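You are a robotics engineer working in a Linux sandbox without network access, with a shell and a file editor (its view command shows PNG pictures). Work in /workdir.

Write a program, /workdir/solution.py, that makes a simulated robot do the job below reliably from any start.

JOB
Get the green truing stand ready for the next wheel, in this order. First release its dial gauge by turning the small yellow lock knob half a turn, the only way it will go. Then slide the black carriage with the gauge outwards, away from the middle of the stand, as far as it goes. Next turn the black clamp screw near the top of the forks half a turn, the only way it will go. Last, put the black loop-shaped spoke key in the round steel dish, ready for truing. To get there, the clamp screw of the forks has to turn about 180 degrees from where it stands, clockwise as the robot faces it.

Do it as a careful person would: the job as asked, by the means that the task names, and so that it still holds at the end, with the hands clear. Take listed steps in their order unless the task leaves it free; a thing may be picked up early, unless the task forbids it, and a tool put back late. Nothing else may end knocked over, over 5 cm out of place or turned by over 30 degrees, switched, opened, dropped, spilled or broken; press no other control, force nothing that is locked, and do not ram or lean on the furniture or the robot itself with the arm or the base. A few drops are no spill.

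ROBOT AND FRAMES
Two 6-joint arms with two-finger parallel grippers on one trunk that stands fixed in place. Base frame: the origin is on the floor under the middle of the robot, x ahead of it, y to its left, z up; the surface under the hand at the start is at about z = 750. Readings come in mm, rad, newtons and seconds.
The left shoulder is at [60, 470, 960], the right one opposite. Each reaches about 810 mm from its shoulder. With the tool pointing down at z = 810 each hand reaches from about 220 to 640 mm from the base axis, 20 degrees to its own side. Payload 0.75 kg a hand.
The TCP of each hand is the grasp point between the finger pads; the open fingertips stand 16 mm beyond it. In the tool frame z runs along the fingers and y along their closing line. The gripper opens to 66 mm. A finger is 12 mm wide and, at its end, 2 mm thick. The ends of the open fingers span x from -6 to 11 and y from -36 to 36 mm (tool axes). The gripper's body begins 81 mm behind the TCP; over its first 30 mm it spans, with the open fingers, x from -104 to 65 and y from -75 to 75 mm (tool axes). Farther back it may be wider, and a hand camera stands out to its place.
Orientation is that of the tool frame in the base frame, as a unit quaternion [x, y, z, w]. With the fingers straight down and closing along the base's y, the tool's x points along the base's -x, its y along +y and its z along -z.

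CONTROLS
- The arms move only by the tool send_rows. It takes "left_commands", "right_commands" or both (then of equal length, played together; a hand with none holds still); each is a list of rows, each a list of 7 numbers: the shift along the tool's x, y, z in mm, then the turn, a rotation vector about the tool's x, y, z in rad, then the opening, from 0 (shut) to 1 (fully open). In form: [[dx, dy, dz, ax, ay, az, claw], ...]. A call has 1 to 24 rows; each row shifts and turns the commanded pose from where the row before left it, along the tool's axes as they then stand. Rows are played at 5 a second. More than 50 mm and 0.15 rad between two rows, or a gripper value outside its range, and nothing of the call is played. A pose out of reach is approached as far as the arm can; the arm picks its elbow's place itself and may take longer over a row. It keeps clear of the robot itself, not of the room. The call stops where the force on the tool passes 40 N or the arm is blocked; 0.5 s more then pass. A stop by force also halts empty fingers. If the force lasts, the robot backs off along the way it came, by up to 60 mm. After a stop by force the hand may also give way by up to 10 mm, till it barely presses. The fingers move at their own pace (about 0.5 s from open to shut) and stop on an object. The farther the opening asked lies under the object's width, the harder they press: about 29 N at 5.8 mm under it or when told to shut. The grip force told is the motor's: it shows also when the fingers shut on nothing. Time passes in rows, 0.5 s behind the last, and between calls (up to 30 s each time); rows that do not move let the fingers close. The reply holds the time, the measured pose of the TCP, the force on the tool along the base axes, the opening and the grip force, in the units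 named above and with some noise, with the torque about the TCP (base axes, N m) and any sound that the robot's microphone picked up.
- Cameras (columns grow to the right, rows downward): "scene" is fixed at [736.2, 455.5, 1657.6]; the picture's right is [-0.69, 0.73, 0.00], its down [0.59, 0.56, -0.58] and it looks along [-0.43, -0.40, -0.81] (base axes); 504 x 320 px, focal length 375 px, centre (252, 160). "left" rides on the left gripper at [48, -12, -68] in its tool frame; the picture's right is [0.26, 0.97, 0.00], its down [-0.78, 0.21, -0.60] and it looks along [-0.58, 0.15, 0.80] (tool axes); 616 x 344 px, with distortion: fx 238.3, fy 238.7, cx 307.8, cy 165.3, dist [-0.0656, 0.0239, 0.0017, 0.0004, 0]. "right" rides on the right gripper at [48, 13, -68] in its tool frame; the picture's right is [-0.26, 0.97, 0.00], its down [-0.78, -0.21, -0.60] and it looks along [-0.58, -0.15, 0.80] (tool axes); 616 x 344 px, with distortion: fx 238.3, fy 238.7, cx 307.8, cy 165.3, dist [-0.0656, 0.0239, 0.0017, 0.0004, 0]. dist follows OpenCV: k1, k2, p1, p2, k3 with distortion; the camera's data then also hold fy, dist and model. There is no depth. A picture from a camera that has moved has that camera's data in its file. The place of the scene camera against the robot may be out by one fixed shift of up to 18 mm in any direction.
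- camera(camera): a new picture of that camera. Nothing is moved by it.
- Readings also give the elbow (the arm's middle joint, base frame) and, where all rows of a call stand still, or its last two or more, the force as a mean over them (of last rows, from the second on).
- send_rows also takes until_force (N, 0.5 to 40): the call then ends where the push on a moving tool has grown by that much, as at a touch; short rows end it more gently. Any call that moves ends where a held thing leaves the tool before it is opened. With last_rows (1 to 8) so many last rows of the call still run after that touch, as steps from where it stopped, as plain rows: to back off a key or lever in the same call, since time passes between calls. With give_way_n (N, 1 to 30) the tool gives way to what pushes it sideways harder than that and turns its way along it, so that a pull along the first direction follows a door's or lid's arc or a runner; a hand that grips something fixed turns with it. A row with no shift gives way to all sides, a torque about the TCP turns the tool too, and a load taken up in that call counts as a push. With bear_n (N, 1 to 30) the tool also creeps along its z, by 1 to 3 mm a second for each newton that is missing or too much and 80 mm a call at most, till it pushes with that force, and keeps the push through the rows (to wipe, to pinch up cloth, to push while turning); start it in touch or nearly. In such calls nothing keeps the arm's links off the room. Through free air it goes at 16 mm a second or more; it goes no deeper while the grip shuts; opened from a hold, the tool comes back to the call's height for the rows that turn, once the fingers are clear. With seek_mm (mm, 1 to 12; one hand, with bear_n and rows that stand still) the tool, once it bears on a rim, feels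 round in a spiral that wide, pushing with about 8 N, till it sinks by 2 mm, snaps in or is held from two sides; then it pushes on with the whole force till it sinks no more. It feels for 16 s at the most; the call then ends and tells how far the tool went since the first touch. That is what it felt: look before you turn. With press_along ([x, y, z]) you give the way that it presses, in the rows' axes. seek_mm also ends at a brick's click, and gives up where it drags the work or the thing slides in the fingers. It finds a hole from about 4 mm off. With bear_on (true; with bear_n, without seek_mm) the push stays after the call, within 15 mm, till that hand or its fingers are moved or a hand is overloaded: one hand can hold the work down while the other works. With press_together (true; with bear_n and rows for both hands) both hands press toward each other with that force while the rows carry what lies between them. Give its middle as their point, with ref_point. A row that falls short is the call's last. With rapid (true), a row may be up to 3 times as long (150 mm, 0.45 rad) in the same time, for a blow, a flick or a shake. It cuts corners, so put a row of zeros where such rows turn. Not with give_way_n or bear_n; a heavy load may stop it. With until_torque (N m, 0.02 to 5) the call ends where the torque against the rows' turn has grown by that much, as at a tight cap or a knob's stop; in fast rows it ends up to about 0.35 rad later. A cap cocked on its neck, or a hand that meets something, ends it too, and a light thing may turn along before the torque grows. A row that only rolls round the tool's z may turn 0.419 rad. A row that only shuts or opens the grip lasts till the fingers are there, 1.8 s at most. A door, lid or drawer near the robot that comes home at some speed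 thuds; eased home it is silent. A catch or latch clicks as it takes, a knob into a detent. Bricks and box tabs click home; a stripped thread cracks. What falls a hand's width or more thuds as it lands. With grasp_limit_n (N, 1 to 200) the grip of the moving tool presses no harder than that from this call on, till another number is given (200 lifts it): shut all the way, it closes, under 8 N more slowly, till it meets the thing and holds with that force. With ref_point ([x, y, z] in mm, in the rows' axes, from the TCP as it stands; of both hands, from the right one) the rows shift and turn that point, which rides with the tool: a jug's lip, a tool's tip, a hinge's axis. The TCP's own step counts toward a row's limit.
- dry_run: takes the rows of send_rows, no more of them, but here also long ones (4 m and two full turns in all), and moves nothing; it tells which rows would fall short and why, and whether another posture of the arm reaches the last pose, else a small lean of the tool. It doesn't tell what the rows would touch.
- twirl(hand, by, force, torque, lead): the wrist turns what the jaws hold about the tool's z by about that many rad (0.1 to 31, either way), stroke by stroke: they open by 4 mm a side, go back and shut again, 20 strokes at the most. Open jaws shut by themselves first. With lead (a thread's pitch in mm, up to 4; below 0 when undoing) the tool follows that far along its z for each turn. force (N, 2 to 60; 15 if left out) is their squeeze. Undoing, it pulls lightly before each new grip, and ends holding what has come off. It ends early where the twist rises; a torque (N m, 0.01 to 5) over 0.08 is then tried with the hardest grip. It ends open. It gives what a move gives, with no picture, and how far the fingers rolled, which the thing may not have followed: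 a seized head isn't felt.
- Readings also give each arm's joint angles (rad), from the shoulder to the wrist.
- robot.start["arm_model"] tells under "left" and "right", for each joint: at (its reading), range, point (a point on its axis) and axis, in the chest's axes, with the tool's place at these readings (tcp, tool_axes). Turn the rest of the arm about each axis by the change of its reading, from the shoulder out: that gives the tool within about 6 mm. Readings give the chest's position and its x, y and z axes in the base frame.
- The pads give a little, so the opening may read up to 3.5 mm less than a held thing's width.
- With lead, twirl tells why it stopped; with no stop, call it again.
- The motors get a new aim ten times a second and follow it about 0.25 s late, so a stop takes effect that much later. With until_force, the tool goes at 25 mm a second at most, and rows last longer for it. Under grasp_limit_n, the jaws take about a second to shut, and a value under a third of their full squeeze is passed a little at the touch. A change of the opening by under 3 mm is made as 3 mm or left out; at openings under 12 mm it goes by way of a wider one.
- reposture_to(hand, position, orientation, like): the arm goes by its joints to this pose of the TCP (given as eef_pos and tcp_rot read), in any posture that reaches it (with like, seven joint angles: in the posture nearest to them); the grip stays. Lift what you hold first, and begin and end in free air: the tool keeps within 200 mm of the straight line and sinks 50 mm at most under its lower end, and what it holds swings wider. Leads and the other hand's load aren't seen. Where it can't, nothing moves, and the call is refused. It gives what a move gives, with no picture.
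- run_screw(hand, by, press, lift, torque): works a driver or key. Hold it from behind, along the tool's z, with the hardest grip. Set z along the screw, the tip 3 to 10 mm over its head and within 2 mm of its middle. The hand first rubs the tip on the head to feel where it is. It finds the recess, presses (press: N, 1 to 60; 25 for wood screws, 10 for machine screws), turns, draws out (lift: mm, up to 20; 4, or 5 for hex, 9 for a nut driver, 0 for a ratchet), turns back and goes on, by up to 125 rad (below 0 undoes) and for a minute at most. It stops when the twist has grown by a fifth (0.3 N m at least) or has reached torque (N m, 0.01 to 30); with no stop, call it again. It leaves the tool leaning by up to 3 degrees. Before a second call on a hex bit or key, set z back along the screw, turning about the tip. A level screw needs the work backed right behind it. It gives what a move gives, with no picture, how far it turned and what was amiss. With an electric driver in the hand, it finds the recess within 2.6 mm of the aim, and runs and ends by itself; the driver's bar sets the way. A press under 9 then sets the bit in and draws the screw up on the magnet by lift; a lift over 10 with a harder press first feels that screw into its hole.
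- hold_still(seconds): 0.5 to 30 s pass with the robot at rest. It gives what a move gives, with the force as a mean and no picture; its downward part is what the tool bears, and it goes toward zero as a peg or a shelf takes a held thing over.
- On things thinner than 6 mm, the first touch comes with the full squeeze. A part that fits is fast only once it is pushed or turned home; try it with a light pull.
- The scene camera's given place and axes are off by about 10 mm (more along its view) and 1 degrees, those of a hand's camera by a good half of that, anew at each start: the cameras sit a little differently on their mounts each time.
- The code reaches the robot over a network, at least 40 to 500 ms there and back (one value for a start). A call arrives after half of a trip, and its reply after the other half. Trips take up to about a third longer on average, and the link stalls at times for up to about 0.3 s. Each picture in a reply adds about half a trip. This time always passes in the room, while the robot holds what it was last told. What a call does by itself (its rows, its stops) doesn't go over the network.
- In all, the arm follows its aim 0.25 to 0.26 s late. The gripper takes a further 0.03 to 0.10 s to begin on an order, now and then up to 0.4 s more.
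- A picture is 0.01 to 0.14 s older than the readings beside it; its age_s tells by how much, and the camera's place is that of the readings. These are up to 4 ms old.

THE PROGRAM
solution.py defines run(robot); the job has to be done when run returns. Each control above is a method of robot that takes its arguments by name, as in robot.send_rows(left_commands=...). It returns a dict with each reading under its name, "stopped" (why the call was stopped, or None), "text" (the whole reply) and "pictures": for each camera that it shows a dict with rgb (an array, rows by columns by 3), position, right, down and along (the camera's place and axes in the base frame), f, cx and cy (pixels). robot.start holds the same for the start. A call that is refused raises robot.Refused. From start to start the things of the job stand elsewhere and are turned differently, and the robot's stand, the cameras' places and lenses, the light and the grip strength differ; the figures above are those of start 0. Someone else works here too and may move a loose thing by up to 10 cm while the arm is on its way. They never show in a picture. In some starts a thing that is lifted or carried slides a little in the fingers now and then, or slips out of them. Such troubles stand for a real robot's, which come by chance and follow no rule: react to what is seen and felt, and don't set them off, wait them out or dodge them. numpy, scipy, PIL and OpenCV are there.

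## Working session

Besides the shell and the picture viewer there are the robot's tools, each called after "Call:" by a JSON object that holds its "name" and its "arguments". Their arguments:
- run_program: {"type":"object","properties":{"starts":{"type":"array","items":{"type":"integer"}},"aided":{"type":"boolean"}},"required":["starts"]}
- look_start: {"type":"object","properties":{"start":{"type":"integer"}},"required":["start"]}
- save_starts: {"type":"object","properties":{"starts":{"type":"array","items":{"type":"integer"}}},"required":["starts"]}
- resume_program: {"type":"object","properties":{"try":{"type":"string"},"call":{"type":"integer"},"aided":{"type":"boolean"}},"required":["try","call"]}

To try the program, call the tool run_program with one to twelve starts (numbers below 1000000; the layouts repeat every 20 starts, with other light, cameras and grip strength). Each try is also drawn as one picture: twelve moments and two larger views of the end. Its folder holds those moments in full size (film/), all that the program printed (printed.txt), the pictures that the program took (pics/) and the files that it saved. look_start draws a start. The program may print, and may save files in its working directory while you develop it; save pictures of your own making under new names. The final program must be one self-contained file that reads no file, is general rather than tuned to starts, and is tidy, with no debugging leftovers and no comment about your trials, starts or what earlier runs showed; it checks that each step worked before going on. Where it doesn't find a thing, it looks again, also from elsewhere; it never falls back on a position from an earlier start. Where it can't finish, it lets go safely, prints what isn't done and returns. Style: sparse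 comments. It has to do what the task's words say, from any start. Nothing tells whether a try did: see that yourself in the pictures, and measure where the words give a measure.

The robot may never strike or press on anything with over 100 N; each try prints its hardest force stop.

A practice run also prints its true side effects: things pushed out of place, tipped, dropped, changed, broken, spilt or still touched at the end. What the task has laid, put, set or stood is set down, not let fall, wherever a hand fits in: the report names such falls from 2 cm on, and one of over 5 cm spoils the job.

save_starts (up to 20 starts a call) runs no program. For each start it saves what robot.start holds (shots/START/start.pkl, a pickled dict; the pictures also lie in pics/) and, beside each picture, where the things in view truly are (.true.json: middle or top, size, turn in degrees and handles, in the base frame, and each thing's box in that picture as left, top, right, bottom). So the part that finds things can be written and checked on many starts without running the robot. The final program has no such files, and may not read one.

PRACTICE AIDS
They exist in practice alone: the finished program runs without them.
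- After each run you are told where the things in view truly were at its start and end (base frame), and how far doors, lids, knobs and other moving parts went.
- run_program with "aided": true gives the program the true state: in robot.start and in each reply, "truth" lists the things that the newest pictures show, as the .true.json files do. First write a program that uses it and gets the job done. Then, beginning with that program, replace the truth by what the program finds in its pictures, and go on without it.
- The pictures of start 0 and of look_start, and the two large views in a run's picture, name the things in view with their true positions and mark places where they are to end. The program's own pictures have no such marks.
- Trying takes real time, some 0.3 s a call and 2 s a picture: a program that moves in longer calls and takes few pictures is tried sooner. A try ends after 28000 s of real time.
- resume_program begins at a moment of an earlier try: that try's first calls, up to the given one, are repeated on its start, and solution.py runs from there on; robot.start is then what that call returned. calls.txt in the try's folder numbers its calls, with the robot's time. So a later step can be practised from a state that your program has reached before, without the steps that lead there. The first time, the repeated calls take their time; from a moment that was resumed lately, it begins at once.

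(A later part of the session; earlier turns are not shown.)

```bash
cd /workdir; cat > show_truth.py <<'E'
import json,pickle,sys,glob
import numpy as np
for s in map(int,sys.argv[1:]):
    th={}
    for c in ['scene','right','left']:
        for t in json.load(open(f'shots/{s}/pics/000_{c}.true.json'))['things']:
            th.setdefault(t['name'],t).setdefault('seen',[]).append(c[0] if 'box' in t else '-')
    d=pickle.load(open(f'shots/{s}/start.pkl','rb'))
    print('==',s,'L',d['left_eef_pos'],'R',d['right_eef_pos'],'chest',d['chest position'],d['chest axes'][0],'scene',d['pictures']['scene']['position'],d['pictures']['scene']['f'],d['pictures']['left']['f'],d['pictures']['left']['rgb'].shape, d['pictures']['scene']['rgb'].shape)
    for n,t in th.items():
        if n in('moving fork','gauge plunger'):continue
        print('  ',n[:12],{k:v for k,v in t.items() if k not in('name','box','moves','tilt')})
E
python3 show_truth.py $(seq 0 19)
```

```text
== 0 L [291.7, 201.4, 1130.6] R [288.3, -35.8, 1077.3] chest [-0.0, 0.2, 959.9] [1.0, -0.0002, 0.0] scene [ 736.2  455.5 1657.6] 374.7 238.3 (344, 616, 3) (320, 504, 3)
   lock knob of {'centre': [431.0, 58.0, 781.0], 'axis': [0.0, -1.0, 0.0], 'pivot': [431.0, 40.0, 781.0], 'now': 180.0, 'shut_open': [0.0, 180.0], 'seen': ['s', 'r', 'l']}
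   gauge carria {'centre': [431.0, 23.0, 837.0], 'axis': [-1.0, 0.0, 0.0], 'now': 0.0, 'shut_open': [0.0, 40.0], 'seen': ['s', 'r', 'l']}
   clamp screw  {'centre': [395.0, -100.0, 940.0], 'axis': [1.0, 0.0, 0.0], 'pivot': [415.0, -100.0, 940.0], 'now': 0.0, 'shut_open': [0.0, 1080.0], 'seen': ['s', 'r', 'l']}
   spoke key {'centre': [313.0, 150.0, 754.0], 'size': [55.0, 47.0, 12.0], 'yaw': -46.0, 'foot_top_z': [747.0, 761.0], 'seen': ['s', 'r', 'l']}
   steel parts  {'centre': [519.0, 311.0, 771.0], 'size': [150.0, 146.0, 42.0], 'yaw': -156.0, 'foot_top_z': [750.0, 792.0], 'seen': ['s', '-', 'l']}
   truing stand {'centre': [500.0, -65.0, 879.0], 'size': [280.0, 310.0, 259.0], 'yaw': 180.0, 'foot_top_z': [750.0, 1009.0], 'seen': ['s', 'r', 'l']}
== 1 L [388.4, 279.2, 1079.5] R [281.6, -68.8, 1077.9] chest [-0.0, -0.1, 960.0] [1.0, 0.0, 0.0] scene [1015.2  490.9 1458.7] 350.7 238.3 (344, 616, 3) (320, 504, 3)
   lock knob of {'centre': [431.0, 58.0, 781.0], 'axis': [0.0, -1.0, 0.0], 'pivot': [431.0, 40.0, 781.0], 'now': 180.0, 'shut_open': [0.0, 180.0], 'seen': ['s', 'r', 'l']}
   gauge carria {'centre': [431.0, 23.0, 837.0], 'axis': [-1.0, 0.0, 0.0], 'now': 0.0, 'shut_open': [0.0, 40.0], 'seen': ['s', 'r', 'l']}
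   clamp screw  {'centre': [395.0, -100.0, 940.0], 'axis': [1.0, 0.0, 0.0], 'pivot': [415.0, -100.0, 940.0], 'now': 0.0, 'shut_open': [0.0, 1080.0], 'seen': ['s', 'r', '-']}
   spoke key {'centre': [432.0, 293.0, 754.0], 'size': [55.0, 47.0, 12.0], 'yaw': -67.0, 'foot_top_z': [747.0, 761.0], 'seen': ['s', 'r', 'l']}
   steel parts  {'centre': [570.0, 343.0, 771.0], 'size': [150.0, 146.0, 42.0], 'yaw': 166.0, 'foot_top_z': [750.0, 792.0], 'seen': ['s', 'r', 'l']}
   gauge needle {'centre': [431.0, 32.0, 867.0], 'axis': [0.0, -1.0, 0.0], 'pivot': [431.0, 21.0, 863.0], 'now': -0.0, 'shut_open': [-5.0, 600.0], 'seen': ['-', '-', 'l']}
   truing stand {'centre': [500.0, -65.0, 879.0], 'size': [280.0, 310.0, 259.0], 'yaw': -180.0, 'foot_top_z': [750.0, 1009.0], 'seen': ['s', 'r', 'l']}
== 2 L [281.8, 215.6, 1156.6] R [284.3, -58.5, 1078.4] chest [-0.1, -0.1, 959.9] [1.0, 0.0, 0.0] scene [ 788.   726.4 1392.1] 351.7 238.3 (344, 616, 3) (320, 504, 3)
   lock knob of {'centre': [431.0, 58.0, 781.0], 'axis': [0.0, -1.0, 0.0], 'pivot': [431.0, 40.0, 781.0], 'now': 180.0, 'shut_open': [0.0, 180.0], 'seen': ['s', '-', 'l']}
   gauge carria {'centre': [431.0, 23.0, 837.0], 'axis': [-1.0, 0.0, 0.0], 'now': 0.0, 'shut_open': [0.0, 40.0], 'seen': ['s', 'r', 'l']}
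   clamp screw  {'centre': [395.0, -100.0, 940.0], 'axis': [1.0, 0.0, 0.0], 'pivot': [415.0, -100.0, 940.0], 'now': 0.0, 'shut_open': [0.0, 1080.0], 'seen': ['s', 'r', 'l']}
   spoke key {'centre': [262.0, 229.0, 754.0], 'size': [55.0, 47.0, 12.0], 'yaw': 26.0, 'foot_top_z': [747.0, 761.0], 'seen': ['s', 'r', 'l']}
   steel parts  {'centre': [562.0, 280.0, 771.0], 'size': [150.0, 146.0, 42.0], 'yaw': -26.0, 'foot_top_z': [750.0, 792.0], 'seen': ['s', '-', 'l']}
   truing stand {'centre': [500.0, -65.0, 879.0], 'size': [280.0, 310.0, 259.0], 'yaw': -180.0, 'foot_top_z': [750.0, 1009.0], 'seen': ['s', 'r', 'l']}
== 3 L [338.9, 245.6, 1101.2] R [286.9, -42.5, 1077.9] chest [0.1, 0.1, 960.0] [1.0, -0.0002, 0.0] scene [ 731.5  706.  1860.3] 439.6 238.3 (344, 616, 3) (320, 504, 3)
   lock knob of {'centre': [431.0, 58.0, 781.0], 'axis': [0.0, -1.0, 0.0], 'pivot': [431.0, 40.0, 781.0], 'now': 180.0, 'shut_open': [0.0, 180.0], 'seen': ['s', 'r', 'l']}
   gauge carria {'centre': [431.0, 23.0, 837.0], 'axis': [-1.0, 0.0, 0.0], 'now': 0.0, 'shut_open': [0.0, 40.0], 'seen': ['s', 'r', 'l']}
   clamp screw  {'centre': [395.0, -100.0, 940.0], 'axis': [1.0, 0.0, 0.0], 'pivot': [415.0, -100.0, 940.0], 'now': 0.0, 'shut_open': [0.0, 1080.0], 'seen': ['s', 'r', '-']}
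   spoke key {'centre': [328.0, 281.0, 754.0], 'size': [55.0, 47.0, 12.0], 'yaw': 39.0, 'foot_top_z': [747.0, 761.0], 'seen': ['s', 'r', 'l']}
   steel parts  {'centre': [475.0, 224.0, 771.0], 'size': [150.0, 146.0, 42.0], 'yaw': -67.0, 'foot_top_z': [750.0, 792.0], 'seen': ['s', 'r', 'l']}
   gauge needle {'centre': [431.0, 32.0, 867.0], 'axis': [0.0, -1.0, 0.0], 'pivot': [431.0, 21.0, 863.0], 'now': -0.0, 'shut_open': [-5.0, 600.0], 'seen': ['-', '-', 'l']}
   truing stand {'centre': [500.0, -65.0, 879.0], 'size': [280.0, 310.0, 259.0], 'yaw': 180.0, 'foot_top_z': [750.0, 1009.0], 'seen': ['s', 'r', 'l']}
== 4 L [315.9, 161.2, 1079.2] R [275.9, -90.5, 1108.0] chest [0.1, 0.0, 960.1] [1.0, -0.0002, 0.0] scene [ 704.6  502.9 1629.7] 328.9 238.3 (344, 616, 3) (320, 504, 3)
   lock knob of {'centre': [431.0, 8.0, 781.0], 'axis': [0.0, -1.0, 0.0], 'pivot': [431.0, -10.0, 781.0], 'now': 180.0, 'shut_open': [0.0, 180.0], 'seen': ['s', 'r', 'l']}
   gauge carria {'centre': [431.0, -27.0, 837.0], 'axis': [-1.0, 0.0, 0.0], 'now': 0.0, 'shut_open': [0.0, 40.0], 'seen': ['s', 'r', 'l']}
   clamp screw  {'centre': [395.0, -150.0, 940.0], 'axis': [1.0, 0.0, 0.0], 'pivot': [415.0, -150.0, 940.0], 'now': 0.0, 'shut_open': [0.0, 1080.0], 'seen': ['s', 'r', '-']}
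   spoke key {'centre': [463.0, 119.0, 754.0], 'size': [55.0, 47.0, 12.0], 'yaw': -80.0, 'foot_top_z': [747.0, 761.0], 'seen': ['s', '-', 'l']}
   steel parts  {'centre': [531.0, 264.0, 771.0], 'size': [150.0, 146.0, 42.0], 'yaw': 60.0, 'foot_top_z': [750.0, 792.0], 'seen': ['s', 'r', 'l']}
   gauge needle {'centre': [431.0, -18.0, 867.0], 'axis': [0.0, -1.0, 0.0], 'pivot': [431.0, -29.0, 863.0], 'now': -0.0, 'shut_open': [-5.0, 600.0], 'seen': ['-', '-', 'l']}
   truing stand {'centre': [500.0, -115.0, 879.0], 'size': [280.0, 310.0, 259.0], 'yaw': 180.0, 'foot_top_z': [750.0, 1009.0], 'seen': ['s', 'r', 'l']}
== 5 L [265.5, 117.8, 1116.0] R [316.3, -159.3, 1078.9] chest [0.2, -0.0, 960.1] [1.0, 0.0, 0.0] scene [ 818.6  484.1 1527.2] 353.3 238.3 (344, 616, 3) (320, 504, 3)
   lock knob of {'centre': [431.0, -42.0, 781.0], 'axis': [0.0, -1.0, 0.0], 'pivot': [431.0, -60.0, 781.0], 'now': 180.0, 'shut_open': [0.0, 180.0], 'seen': ['s', 'r', 'l']}
   gauge carria {'centre': [431.0, -77.0, 837.0], 'axis': [-1.0, 0.0, 0.0], 'now': 0.0, 'shut_open': [0.0, 40.0], 'seen': ['s', 'r', 'l']}
   clamp screw  {'centre': [395.0, -200.0, 940.0], 'axis': [1.0, 0.0, 0.0], 'pivot': [415.0, -200.0, 940.0], 'now': 0.0, 'shut_open': [0.0, 1080.0], 'seen': ['s', 'r', '-']}
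   spoke key {'centre': [238.0, 87.0, 754.0], 'size': [55.0, 47.0, 12.0], 'yaw': -142.0, 'foot_top_z': [747.0, 761.0], 'seen': ['s', '-', 'l']}
   steel parts  {'centre': [476.0, 256.0, 771.0], 'size': [150.0, 146.0, 42.0], 'yaw': 126.0, 'foot_top_z': [750.0, 792.0], 'seen': ['s', 'r', 'l']}
   truing stand {'centre': [500.0, -165.0, 879.0], 'size': [280.0, 310.0, 259.0], 'yaw': -180.0, 'foot_top_z': [750.0, 1009.0], 'seen': ['s', 'r', 'l']}
== 6 L [329.9, 257.7, 1111.6] R [289.2, -25.3, 1077.2] chest [0.2, 0.1, 960.0] [1.0, 0.0, 0.0] scene [ 768.5  539.3 1485.9] 360.7 238.3 (344, 616, 3) (320, 504, 3)
   lock knob of {'centre': [381.0, 58.0, 781.0], 'axis': [0.0, -1.0, 0.0], 'pivot': [381.0, 40.0, 781.0], 'now': 180.0, 'shut_open': [0.0, 180.0], 'seen': ['s', 'r', 'l']}
   gauge carria {'centre': [381.0, 23.0, 837.0], 'axis': [-1.0, 0.0, 0.0], 'now': 0.0, 'shut_open': [0.0, 40.0], 'seen': ['s', 'r', 'l']}
   clamp screw  {'centre': [345.0, -100.0, 940.0], 'axis': [1.0, 0.0, 0.0], 'pivot': [365.0, -100.0, 940.0], 'now': 0.0, 'shut_open': [0.0, 1080.0], 'seen': ['s', 'r', '-']}
   spoke key {'centre': [289.0, 266.0, 754.0], 'size': [55.0, 47.0, 12.0], 'yaw': -51.0, 'foot_top_z': [747.0, 761.0], 'seen': ['s', 'r', 'l']}
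   steel parts  {'centre': [464.0, 238.0, 771.0], 'size': [150.0, 146.0, 42.0], 'yaw': 115.0, 'foot_top_z': [750.0, 792.0], 'seen': ['s', 'r', 'l']}
   gauge needle {'centre': [381.0, 32.0, 867.0], 'axis': [0.0, -1.0, 0.0], 'pivot': [381.0, 21.0, 863.0], 'now': -0.0, 'shut_open': [-5.0, 600.0], 'seen': ['-', '-', 'l']}
   truing stand {'centre': [450.0, -65.0, 879.0], 'size': [280.0, 310.0, 259.0], 'yaw': -180.0, 'foot_top_z': [750.0, 1009.0], 'seen': ['s', 'r', 'l']}
== 7 L [349.5, 230.5, 1079.6] R [277.1, -84.2, 1078.2] chest [0.1, -0.2, 960.0] [1.0, -0.0002, 0.0] scene [ 956.1  543.6 1450.7] 346.2 238.3 (344, 616, 3) (320, 504, 3)
   lock knob of {'centre': [431.0, 58.0, 781.0], 'axis': [0.0, -1.0, 0.0], 'pivot': [431.0, 40.0, 781.0], 'now': 180.0, 'shut_open': [0.0, 180.0], 'seen': ['s', 'r', 'l']}
   gauge carria {'centre': [431.0, 23.0, 837.0], 'axis': [-1.0, 0.0, 0.0], 'now': 0.0, 'shut_open': [0.0, 40.0], 'seen': ['s', 'r', 'l']}
   clamp screw  {'centre': [395.0, -100.0, 940.0], 'axis': [1.0, 0.0, 0.0], 'pivot': [415.0, -100.0, 940.0], 'now': 0.0, 'shut_open': [0.0, 1080.0], 'seen': ['s', 'r', '-']}
   spoke key {'centre': [307.0, 60.0, 754.0], 'size': [55.0, 47.0, 12.0], 'yaw': -140.0, 'foot_top_z': [747.0, 761.0], 'seen': ['s', 'r', 'l']}
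   steel parts  {'centre': [555.0, 324.0, 771.0], 'size': [150.0, 146.0, 42.0], 'yaw': -165.0, 'foot_top_z': [750.0, 792.0], 'seen': ['s', 'r', 'l']}
   gauge needle {'centre': [431.0, 32.0, 867.0], 'axis': [0.0, -1.0, 0.0], 'pivot': [431.0, 21.0, 863.0], 'now': -0.0, 'shut_open': [-5.0, 600.0], 'seen': ['-', '-', 'l']}
   truing stand {'centre': [500.0, -65.0, 879.0], 'size': [280.0, 310.0, 259.0], 'yaw': 180.0, 'foot_top_z': [750.0, 1009.0], 'seen': ['s', 'r', 'l']}
== 8 L [317.2, 158.1, 1079.2] R [273.4, -97.7, 1106.1] chest [-0.1, -0.0, 959.9] [1.0, 0.0, 0.0] scene [ 832.   828.5 1759.6] 439.6 238.3 (344, 616, 3) (320, 504, 3)
   lock knob of {'centre': [431.0, 58.0, 781.0], 'axis': [0.0, -1.0, 0.0], 'pivot': [431.0, 40.0, 781.0], 'now': 180.0, 'shut_open': [0.0, 180.0], 'seen': ['s', '-', 'l']}
   gauge carria {'centre': [431.0, 23.0, 837.0], 'axis': [-1.0, 0.0, 0.0], 'now': 0.0, 'shut_open': [0.0, 40.0], 'seen': ['s', 'r', 'l']}
   clamp screw  {'centre': [395.0, -100.0, 940.0], 'axis': [1.0, 0.0, 0.0], 'pivot': [415.0, -100.0, 940.0], 'now': 0.0, 'shut_open': [0.0, 1080.0], 'seen': ['s', 'r', 'l']}
   spoke key {'centre': [303.0, 152.0, 754.0], 'size': [55.0, 47.0, 12.0], 'yaw': -70.0, 'foot_top_z': [747.0, 761.0], 'seen': ['s', 'r', 'l']}
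   steel parts  {'centre': [546.0, 216.0, 771.0], 'size': [150.0, 146.0, 42.0], 'yaw': -144.0, 'foot_top_z': [750.0, 792.0], 'seen': ['s', 'r', 'l']}
   truing stand {'centre': [500.0, -65.0, 879.0], 'size': [280.0, 310.0, 259.0], 'yaw': -180.0, 'foot_top_z': [750.0, 1009.0], 'seen': ['s', 'r', 'l']}
== 9 L [314.1, 164.3, 1079.2] R [281.8, -69.2, 1077.2] chest [-0.2, 0.1, 960.1] [1.0, -0.0002, 0.0] scene [ 704.8  529.3 1592.6] 331.3 238.3 (344, 616, 3) (320, 504, 3)
   lock knob of {'centre': [431.0, 8.0, 781.0], 'axis': [0.0, -1.0, 0.0], 'pivot': [431.0, -10.0, 781.0], 'now': 180.0, 'shut_open': [0.0, 180.0], 'seen': ['s', 'r', 'l']}
   gauge carria {'centre': [431.0, -27.0, 837.0], 'axis': [-1.0, 0.0, 0.0], 'now': 0.0, 'shut_open': [0.0, 40.0], 'seen': ['s', 'r', 'l']}
   clamp screw  {'centre': [395.0, -150.0, 940.0], 'axis': [1.0, 0.0, 0.0], 'pivot': [415.0, -150.0, 940.0], 'now': 0.0, 'shut_open': [0.0, 1080.0], 'seen': ['s', 'r', '-']}
   spoke key {'centre': [235.0, 120.0, 754.0], 'size': [55.0, 47.0, 12.0], 'yaw': 28.0, 'foot_top_z': [747.0, 761.0], 'seen': ['s', '-', '-']}
   steel parts  {'centre': [480.0, 295.0, 771.0], 'size': [150.0, 146.0, 42.0], 'yaw': 107.0, 'foot_top_z': [750.0, 792.0], 'seen': ['s', 'r', 'l']}
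   gauge needle {'centre': [431.0, -18.0, 867.0], 'axis': [0.0, -1.0, 0.0], 'pivot': [431.0, -29.0, 863.0], 'now': -0.0, 'shut_open': [-5.0, 600.0], 'seen': ['-', '-', 'l']}
   truing stand {'centre': [500.0, -115.0, 879.0], 'size': [280.0, 310.0, 259.0], 'yaw': 180.0, 'foot_top_z': [750.0, 1009.0], 'seen': ['s', 'r', 'l']}
== 10 L [363.9, 325.2, 1108.0] R [289.2, -24.2, 1077.0] chest [-0.0, -0.0, 960.0] [1.0, 0.0, 0.0] scene [ 967.6  447.6 1479.4] 370.6 238.3 (344, 616, 3) (320, 504, 3)
   lock knob of {'centre': [481.0, 108.0, 781.0], 'axis': [0.0, -1.0, 0.0], 'pivot': [481.0, 90.0, 781.0], 'now': 180.0, 'shut_open': [0.0, 180.0], 'seen': ['s', 'r', 'l']}
   gauge carria {'centre': [481.0, 73.0, 837.0], 'axis': [-1.0, 0.0, 0.0], 'now': 0.0, 'shut_open': [0.0, 40.0], 'seen': ['s', 'r', 'l']}
   clamp screw  {'centre': [445.0, -50.0, 940.0], 'axis': [1.0, 0.0, 0.0], 'pivot': [465.0, -50.0, 940.0], 'now': 0.0, 'shut_open': [0.0, 1080.0], 'seen': ['s', 'r', '-']}
   spoke key {'centre': [361.0, 324.0, 754.0], 'size': [55.0, 47.0, 12.0], 'yaw': -161.0, 'foot_top_z': [747.0, 761.0], 'seen': ['s', 'r', 'l']}
   steel parts  {'centre': [564.0, 271.0, 771.0], 'size': [150.0, 146.0, 42.0], 'yaw': 160.0, 'foot_top_z': [750.0, 792.0], 'seen': ['s', '-', 'l']}
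   gauge needle {'centre': [481.0, 82.0, 867.0], 'axis': [0.0, -1.0, 0.0], 'pivot': [481.0, 71.0, 863.0], 'now': -0.0, 'shut_open': [-5.0, 600.0], 'seen': ['-', '-', 'l']}
   truing stand {'centre': [550.0, -15.0, 879.0], 'size': [280.0, 310.0, 259.0], 'yaw': -180.0, 'foot_top_z': [750.0, 1009.0], 'seen': ['s', 'r', 'l']}
== 11 L [275.8, 88.8, 1078.4] R [304.7, -180.5, 1131.1] chest [-0.0, -0.2, 959.9] [1.0, -0.0002, 0.0] scene [ 859.5  283.5 1512.4] 336.4 238.3 (344, 616, 3) (320, 504, 3)
   lock knob of {'centre': [431.0, -42.0, 781.0], 'axis': [0.0, -1.0, 0.0], 'pivot': [431.0, -60.0, 781.0], 'now': 180.0, 'shut_open': [0.0, 180.0], 'seen': ['s', 'r', '-']}
   gauge carria {'centre': [431.0, -77.0, 837.0], 'axis': [-1.0, 0.0, 0.0], 'now': 0.0, 'shut_open': [0.0, 40.0], 'seen': ['s', 'r', '-']}
   clamp screw  {'centre': [395.0, -200.0, 940.0], 'axis': [1.0, 0.0, 0.0], 'pivot': [415.0, -200.0, 940.0], 'now': 0.0, 'shut_open': [0.0, 1080.0], 'seen': ['s', 'r', '-']}
   spoke key {'centre': [335.0, 78.0, 754.0], 'size': [55.0, 47.0, 12.0], 'yaw': 135.0, 'foot_top_z': [747.0, 761.0], 'seen': ['s', 'r', 'l']}
   steel parts  {'centre': [530.0, 117.0, 771.0], 'size': [150.0, 146.0, 42.0], 'yaw': -172.0, 'foot_top_z': [750.0, 792.0], 'seen': ['s', 'r', 'l']}
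   truing stand {'centre': [500.0, -165.0, 879.0], 'size': [280.0, 310.0, 259.0], 'yaw': 180.0, 'foot_top_z': [750.0, 1009.0], 'seen': ['s', 'r', 'l']}
== 12 L [262.2, 123.5, 1078.9] R [271.2, -103.5, 1078.1] chest [0.0, 0.0, 960.1] [1.0, -0.0002, 0.0] scene [ 860.5  465.1 1515.4] 353.4 238.3 (344, 616, 3) (320, 504, 3)
   lock knob of {'centre': [431.0, -42.0, 781.0], 'axis': [0.0, -1.0, 0.0], 'pivot': [431.0, -60.0, 781.0], 'now': 180.0, 'shut_open': [0.0, 180.0], 'seen': ['s', 'r', '-']}
   gauge carria {'centre': [431.0, -77.0, 837.0], 'axis': [-1.0, 0.0, 0.0], 'now': 0.0, 'shut_open': [0.0, 40.0], 'seen': ['s', 'r', '-']}
   clamp screw  {'centre': [395.0, -200.0, 940.0], 'axis': [1.0, 0.0, 0.0], 'pivot': [415.0, -200.0, 940.0], 'now': 0.0, 'shut_open': [0.0, 1080.0], 'seen': ['s', 'r', '-']}
   spoke key {'centre': [372.0, 136.0, 754.0], 'size': [55.0, 47.0, 12.0], 'yaw': 87.0, 'foot_top_z': [747.0, 761.0], 'seen': ['s', 'r', 'l']}
   steel parts  {'centre': [588.0, 177.0, 771.0], 'size': [150.0, 146.0, 42.0], 'yaw': 108.0, 'foot_top_z': [750.0, 792.0], 'seen': ['s', '-', 'l']}
   truing stand {'centre': [500.0, -165.0, 879.0], 'size': [280.0, 310.0, 259.0], 'yaw': 180.0, 'foot_top_z': [750.0, 1009.0], 'seen': ['s', 'r', 'l']}
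== 13 L [314.4, 164.4, 1117.5] R [275.2, -91.9, 1078.0] chest [0.0, -0.1, 960.0] [1.0, -0.0002, 0.0] scene [ 856.5  493.9 1598.9] 349.8 238.3 (344, 616, 3) (320, 504, 3)
   lock knob of {'centre': [481.0, 58.0, 781.0], 'axis': [0.0, -1.0, 0.0], 'pivot': [481.0, 40.0, 781.0], 'now': 180.0, 'shut_open': [0.0, 180.0], 'seen': ['s', '-', 'l']}
   gauge carria {'centre': [481.0, 23.0, 837.0], 'axis': [-1.0, 0.0, 0.0], 'now': 0.0, 'shut_open': [0.0, 40.0], 'seen': ['s', 'r', 'l']}
   clamp screw  {'centre': [445.0, -100.0, 940.0], 'axis': [1.0, 0.0, 0.0], 'pivot': [465.0, -100.0, 940.0], 'now': 0.0, 'shut_open': [0.0, 1080.0], 'seen': ['s', 'r', '-']}
   spoke key {'centre': [533.0, 168.0, 754.0], 'size': [55.0, 47.0, 12.0], 'yaw': 45.0, 'foot_top_z': [747.0, 761.0], 'seen': ['s', '-', 'l']}
   steel parts  {'centre': [619.0, 308.0, 771.0], 'size': [150.0, 146.0, 42.0], 'yaw': 86.0, 'foot_top_z': [750.0, 792.0], 'seen': ['s', 'r', 'l']}
   truing stand {'centre': [550.0, -65.0, 879.0], 'size': [280.0, 310.0, 259.0], 'yaw': 180.0, 'foot_top_z': [750.0, 1009.0], 'seen': ['s', 'r', 'l']}
== 14 L [294.7, 196.8, 1120.4] R [272.3, -100.5, 1078.5] chest [0.1, 0.1, 960.1] [1.0, -0.0002, 0.0] scene [ 787.4  803.9 1859.4] 433.1 238.3 (344, 616, 3) (320, 504, 3)
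   lock knob of {'centre': [481.0, 8.0, 781.0], 'axis': [0.0, -1.0, 0.0], 'pivot': [481.0, -10.0, 781.0], 'now': 180.0, 'shut_open': [0.0, 180.0], 'seen': ['s', '-', 'l']}
   gauge carria {'centre': [481.0, -27.0, 837.0], 'axis': [-1.0, 0.0, 0.0], 'now': 0.0, 'shut_open': [0.0, 40.0], 'seen': ['s', 'r', 'l']}
   clamp screw  {'centre': [445.0, -150.0, 940.0], 'axis': [1.0, 0.0, 0.0], 'pivot': [465.0, -150.0, 940.0], 'now': 0.0, 'shut_open': [0.0, 1080.0], 'seen': ['s', 'r', 'l']}
   spoke key {'centre': [350.0, 237.0, 754.0], 'size': [55.0, 47.0, 12.0], 'yaw': -70.0, 'foot_top_z': [747.0, 761.0], 'seen': ['s', 'r', 'l']}
   steel parts  {'centre': [609.0, 288.0, 771.0], 'size': [150.0, 146.0, 42.0], 'yaw': 93.0, 'foot_top_z': [750.0, 792.0], 'seen': ['s', 'r', 'l']}
   truing stand {'centre': [550.0, -115.0, 879.0], 'size': [280.0, 310.0, 259.0], 'yaw': 180.0, 'foot_top_z': [750.0, 1009.0], 'seen': ['s', 'r', 'l']}
== 15 L [308.3, 175.2, 1079.8] R [277.9, -82.6, 1078.4] chest [0.1, -0.1, 959.9] [1.0, -0.0002, 0.0] scene [ 923.5  599.1 1424.1] 360.3 238.3 (344, 616, 3) (320, 504, 3)
   lock knob of {'centre': [431.0, 58.0, 781.0], 'axis': [0.0, -1.0, 0.0], 'pivot': [431.0, 40.0, 781.0], 'now': 180.0, 'shut_open': [0.0, 180.0], 'seen': ['s', '-', 'l']}
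   gauge carria {'centre': [431.0, 23.0, 837.0], 'axis': [-1.0, 0.0, 0.0], 'now': 0.0, 'shut_open': [0.0, 40.0], 'seen': ['s', 'r', 'l']}
   clamp screw  {'centre': [395.0, -100.0, 940.0], 'axis': [1.0, 0.0, 0.0], 'pivot': [415.0, -100.0, 940.0], 'now': 0.0, 'shut_open': [0.0, 1080.0], 'seen': ['s', 'r', 'l']}
   spoke key {'centre': [234.0, 114.0, 754.0], 'size': [55.0, 47.0, 12.0], 'yaw': -123.0, 'foot_top_z': [747.0, 761.0], 'seen': ['s', '-', 'l']}
   steel parts  {'centre': [576.0, 283.0, 771.0], 'size': [150.0, 146.0, 42.0], 'yaw': -69.0, 'foot_top_z': [750.0, 792.0], 'seen': ['s', 'r', 'l']}
   truing stand {'centre': [500.0, -65.0, 879.0], 'size': [280.0, 310.0, 259.0], 'yaw': 180.0, 'foot_top_z': [750.0, 1009.0], 'seen': ['s', 'r', 'l']}
== 16 L [327.9, 260.8, 1110.2] R [287.4, -39.3, 1078.2] chest [0.1, 0.1, 959.9] [1.0, 0.0, 0.0] scene [ 684.5  485.9 1529.9] 357.4 238.3 (344, 616, 3) (320, 504, 3)
   lock knob of {'centre': [381.0, 58.0, 781.0], 'axis': [0.0, -1.0, 0.0], 'pivot': [381.0, 40.0, 781.0], 'now': 180.0, 'shut_open': [0.0, 180.0], 'seen': ['s', 'r', 'l']}
   gauge carria {'centre': [381.0, 23.0, 837.0], 'axis': [-1.0, 0.0, 0.0], 'now': 0.0, 'shut_open': [0.0, 40.0], 'seen': ['s', 'r', 'l']}
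   clamp screw  {'centre': [345.0, -100.0, 940.0], 'axis': [1.0, 0.0, 0.0], 'pivot': [365.0, -100.0, 940.0], 'now': 0.0, 'shut_open': [0.0, 1080.0], 'seen': ['s', 'r', '-']}
   spoke key {'centre': [290.0, 268.0, 754.0], 'size': [55.0, 47.0, 12.0], 'yaw': -89.0, 'foot_top_z': [747.0, 761.0], 'seen': ['s', '-', 'l']}
   steel parts  {'centre': [452.0, 186.0, 771.0], 'size': [150.0, 146.0, 42.0], 'yaw': 88.0, 'foot_top_z': [750.0, 792.0], 'seen': ['s', 'r', 'l']}
   gauge needle {'centre': [381.0, 32.0, 867.0], 'axis': [0.0, -1.0, 0.0], 'pivot': [381.0, 21.0, 863.0], 'now': -0.0, 'shut_open': [-5.0, 600.0], 'seen': ['-', '-', 'l']}
   truing stand {'centre': [450.0, -65.0, 879.0], 'size': [280.0, 310.0, 259.0], 'yaw': -180.0, 'foot_top_z': [750.0, 1009.0], 'seen': ['s', 'r', 'l']}
== 17 L [305.8, 179.9, 1101.2] R [284.4, -56.8, 1078.8] chest [-0.1, 0.0, 960.2] [1.0, -0.0002, 0.0] scene [ 992.6  495.8 1472.4] 366.4 238.3 (344, 616, 3) (320, 504, 3)
   lock knob of {'centre': [481.0, 58.0, 781.0], 'axis': [0.0, -1.0, 0.0], 'pivot': [481.0, 40.0, 781.0], 'now': 180.0, 'shut_open': [0.0, 180.0], 'seen': ['s', 'r', '-']}
   gauge carria {'centre': [481.0, 23.0, 837.0], 'axis': [-1.0, 0.0, 0.0], 'now': 0.0, 'shut_open': [0.0, 40.0], 'seen': ['s', 'r', 'l']}
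   clamp screw  {'centre': [445.0, -100.0, 940.0], 'axis': [1.0, 0.0, 0.0], 'pivot': [465.0, -100.0, 940.0], 'now': 0.0, 'shut_open': [0.0, 1080.0], 'seen': ['s', 'r', 'l']}
   spoke key {'centre': [430.0, 316.0, 754.0], 'size': [55.0, 47.0, 12.0], 'yaw': -42.0, 'foot_top_z': [747.0, 761.0], 'seen': ['s', 'r', 'l']}
   steel parts  {'centre': [626.0, 219.0, 771.0], 'size': [150.0, 146.0, 42.0], 'yaw': -19.0, 'foot_top_z': [750.0, 792.0], 'seen': ['s', '-', 'l']}
   truing stand {'centre': [550.0, -65.0, 879.0], 'size': [280.0, 310.0, 259.0], 'yaw': 180.0, 'foot_top_z': [750.0, 1009.0], 'seen': ['s', 'r', 'l']}
== 18 L [263.8, 120.2, 1078.5] R [273.5, -95.1, 1078.2] chest [-0.1, -0.1, 960.0] [1.0, 0.0, 0.0] scene [1039.3  435.9 1447. ] 355.7 238.3 (344, 616, 3) (320, 504, 3)
   lock knob of {'centre': [481.0, 8.0, 781.0], 'axis': [0.0, -1.0, 0.0], 'pivot': [481.0, -10.0, 781.0], 'now': 180.0, 'shut_open': [0.0, 180.0], 'seen': ['s', '-', 'l']}
   gauge carria {'centre': [481.0, -27.0, 837.0], 'axis': [-1.0, 0.0, 0.0], 'now': 0.0, 'shut_open': [0.0, 40.0], 'seen': ['s', 'r', 'l']}
   clamp screw  {'centre': [445.0, -150.0, 940.0], 'axis': [1.0, 0.0, 0.0], 'pivot': [465.0, -150.0, 940.0], 'now': 0.0, 'shut_open': [0.0, 1080.0], 'seen': ['s', 'r', '-']}
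   spoke key {'centre': [294.0, 78.0, 754.0], 'size': [55.0, 47.0, 12.0], 'yaw': -154.0, 'foot_top_z': [747.0, 761.0], 'seen': ['s', 'r', 'l']}
   steel parts  {'centre': [601.0, 258.0, 771.0], 'size': [150.0, 146.0, 42.0], 'yaw': -26.0, 'foot_top_z': [750.0, 792.0], 'seen': ['s', 'r', 'l']}
   truing stand {'centre': [550.0, -115.0, 879.0], 'size': [280.0, 310.0, 259.0], 'yaw': -180.0, 'foot_top_z': [750.0, 1009.0], 'seen': ['s', 'r', 'l']}
== 19 L [263.1, 123.5, 1078.9] R [267.9, -110.9, 1113.8] chest [0.3, -0.1, 960.0] [1.0, -0.0002, 0.0] scene [ 844.9 -383.3 1469.4] 439.6 238.3 (344, 616, 3) (320, 504, 3)
   lock knob of {'centre': [481.0, 8.0, 781.0], 'axis': [0.0, -1.0, 0.0], 'pivot': [481.0, -10.0, 781.0], 'now': 180.0, 'shut_open': [0.0, 180.0], 'seen': ['s', 'r', 'l']}
   gauge carria {'centre': [481.0, -27.0, 837.0], 'axis': [-1.0, 0.0, 0.0], 'now': 0.0, 'shut_open': [0.0, 40.0], 'seen': ['s', 'r', '-']}
   clamp screw  {'centre': [445.0, -150.0, 940.0], 'axis': [1.0, 0.0, 0.0], 'pivot': [465.0, -150.0, 940.0], 'now': 0.0, 'shut_open': [0.0, 1080.0], 'seen': ['s', 'r', '-']}
   spoke key {'centre': [424.0, 148.0, 754.0], 'size': [55.0, 47.0, 12.0], 'yaw': -96.0, 'foot_top_z': [747.0, 761.0], 'seen': ['s', 'r', 'l']}
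   steel parts  {'centre': [562.0, 141.0, 771.0], 'size': [150.0, 146.0, 42.0], 'yaw': 7.0, 'foot_top_z': [750.0, 792.0], 'seen': ['s', '-', 'l']}
   truing stand {'centre': [550.0, -115.0, 879.0], 'size': [280.0, 310.0, 259.0], 'yaw': 180.0, 'foot_top_z': [750.0, 1009.0], 'seen': ['s', 'r', 'l']}
```

```bash
cd /workdir; cat > mont.py <<'E'
import sys,cv2,numpy as np
def mont(files,cols,out,scale=1.0,labels=None):
    ims=[cv2.imread(f) if isinstance(f,str) else f for f in files]
    h=max(i.shape[0] for i in ims);w=max(i.shape[1] for i in ims)
    rows=(len(ims)+cols-1)//cols
    M=np.zeros((rows*h,cols*w,3),np.uint8)
    for k,i in enumerate(ims):
        r,c=divmod(k,cols)
        M[r*h:r*h+i.shape[0],c*w:c*w+i.shape[1]]=i
        cv2.putText(M,str(labels[k] if labels else k),(c*w+4,r*h+16),0,0.6,(0,255,255),2)
    if scale!=1: M=cv2.resize(M,None,fx=scale,fy=scale,interpolation=cv2.INTER_AREA if scale<1 else cv2.INTER_CUBIC)
    cv2.imwrite(out,M)
if __name__=='__main__':
    mont(sys.argv[4:],int(sys.argv[2]),sys.argv[1],float(sys.argv[3]),[f.split('/')[-1][:-4] for f in sys.argv[4:]])
E
mkdir -p v; python3 -c "
from mont import mont
mont([f'shots/{s}/pics/000_scene.png' for s in range(20)],4,'v/scenes.png')
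"
```

```text
(no output)
```

View /workdir/v/scenes.png

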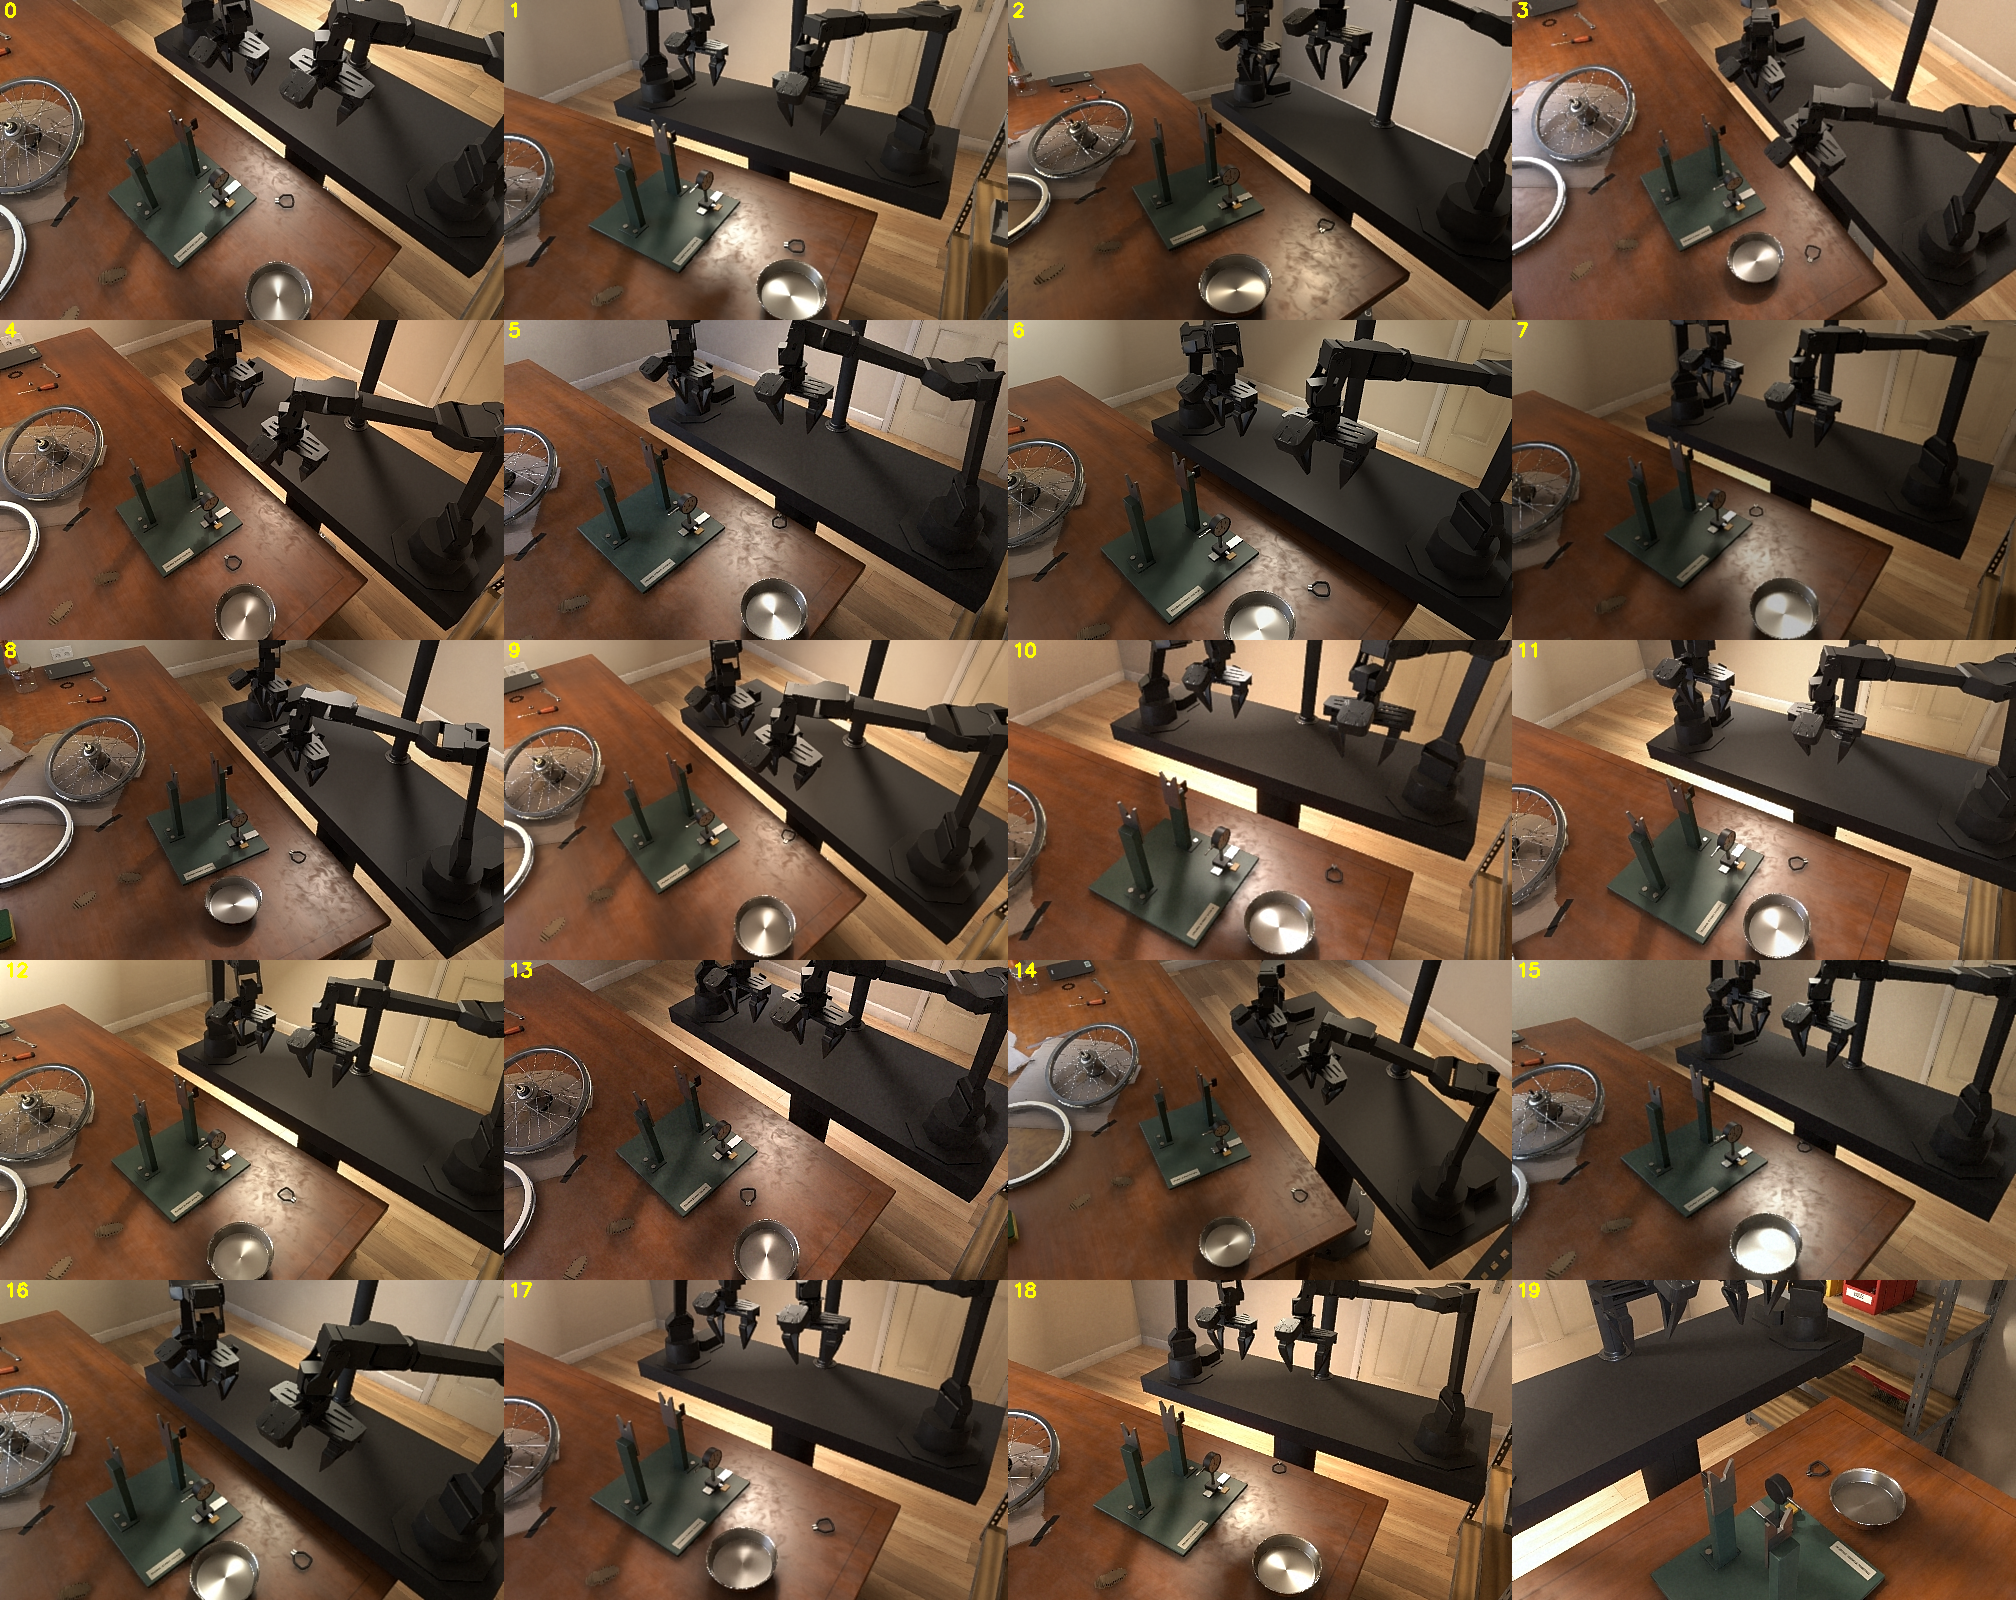

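```bash
cd /workdir; python3 -c "
from mont import mont
mont([f'shots/{s}/pics/000_{c}.png' for s in (0,1,3,5,10,19) for c in ('right','left')],2,'v/hands.png',1.2)
import cv2
ims=[]
for s,c,b in [(0,'right',(220,70,400,320)),(0,'left',(60,0,240,250)),(19,'scene',(130,120,330,320)),(6,'scene',(80,110,280,310))]:
    im=cv2.imread(f'shots/{s}/pics/000_{c}.png')[b[1]:b[3],b[0]:b[2]]
    ims.append(cv2.resize(im,None,fx=3.5,fy=3.5,interpolation=cv2.INTER_CUBIC))
mont(ims,2,'v/z.png')
"
```

```text
(no output)
```

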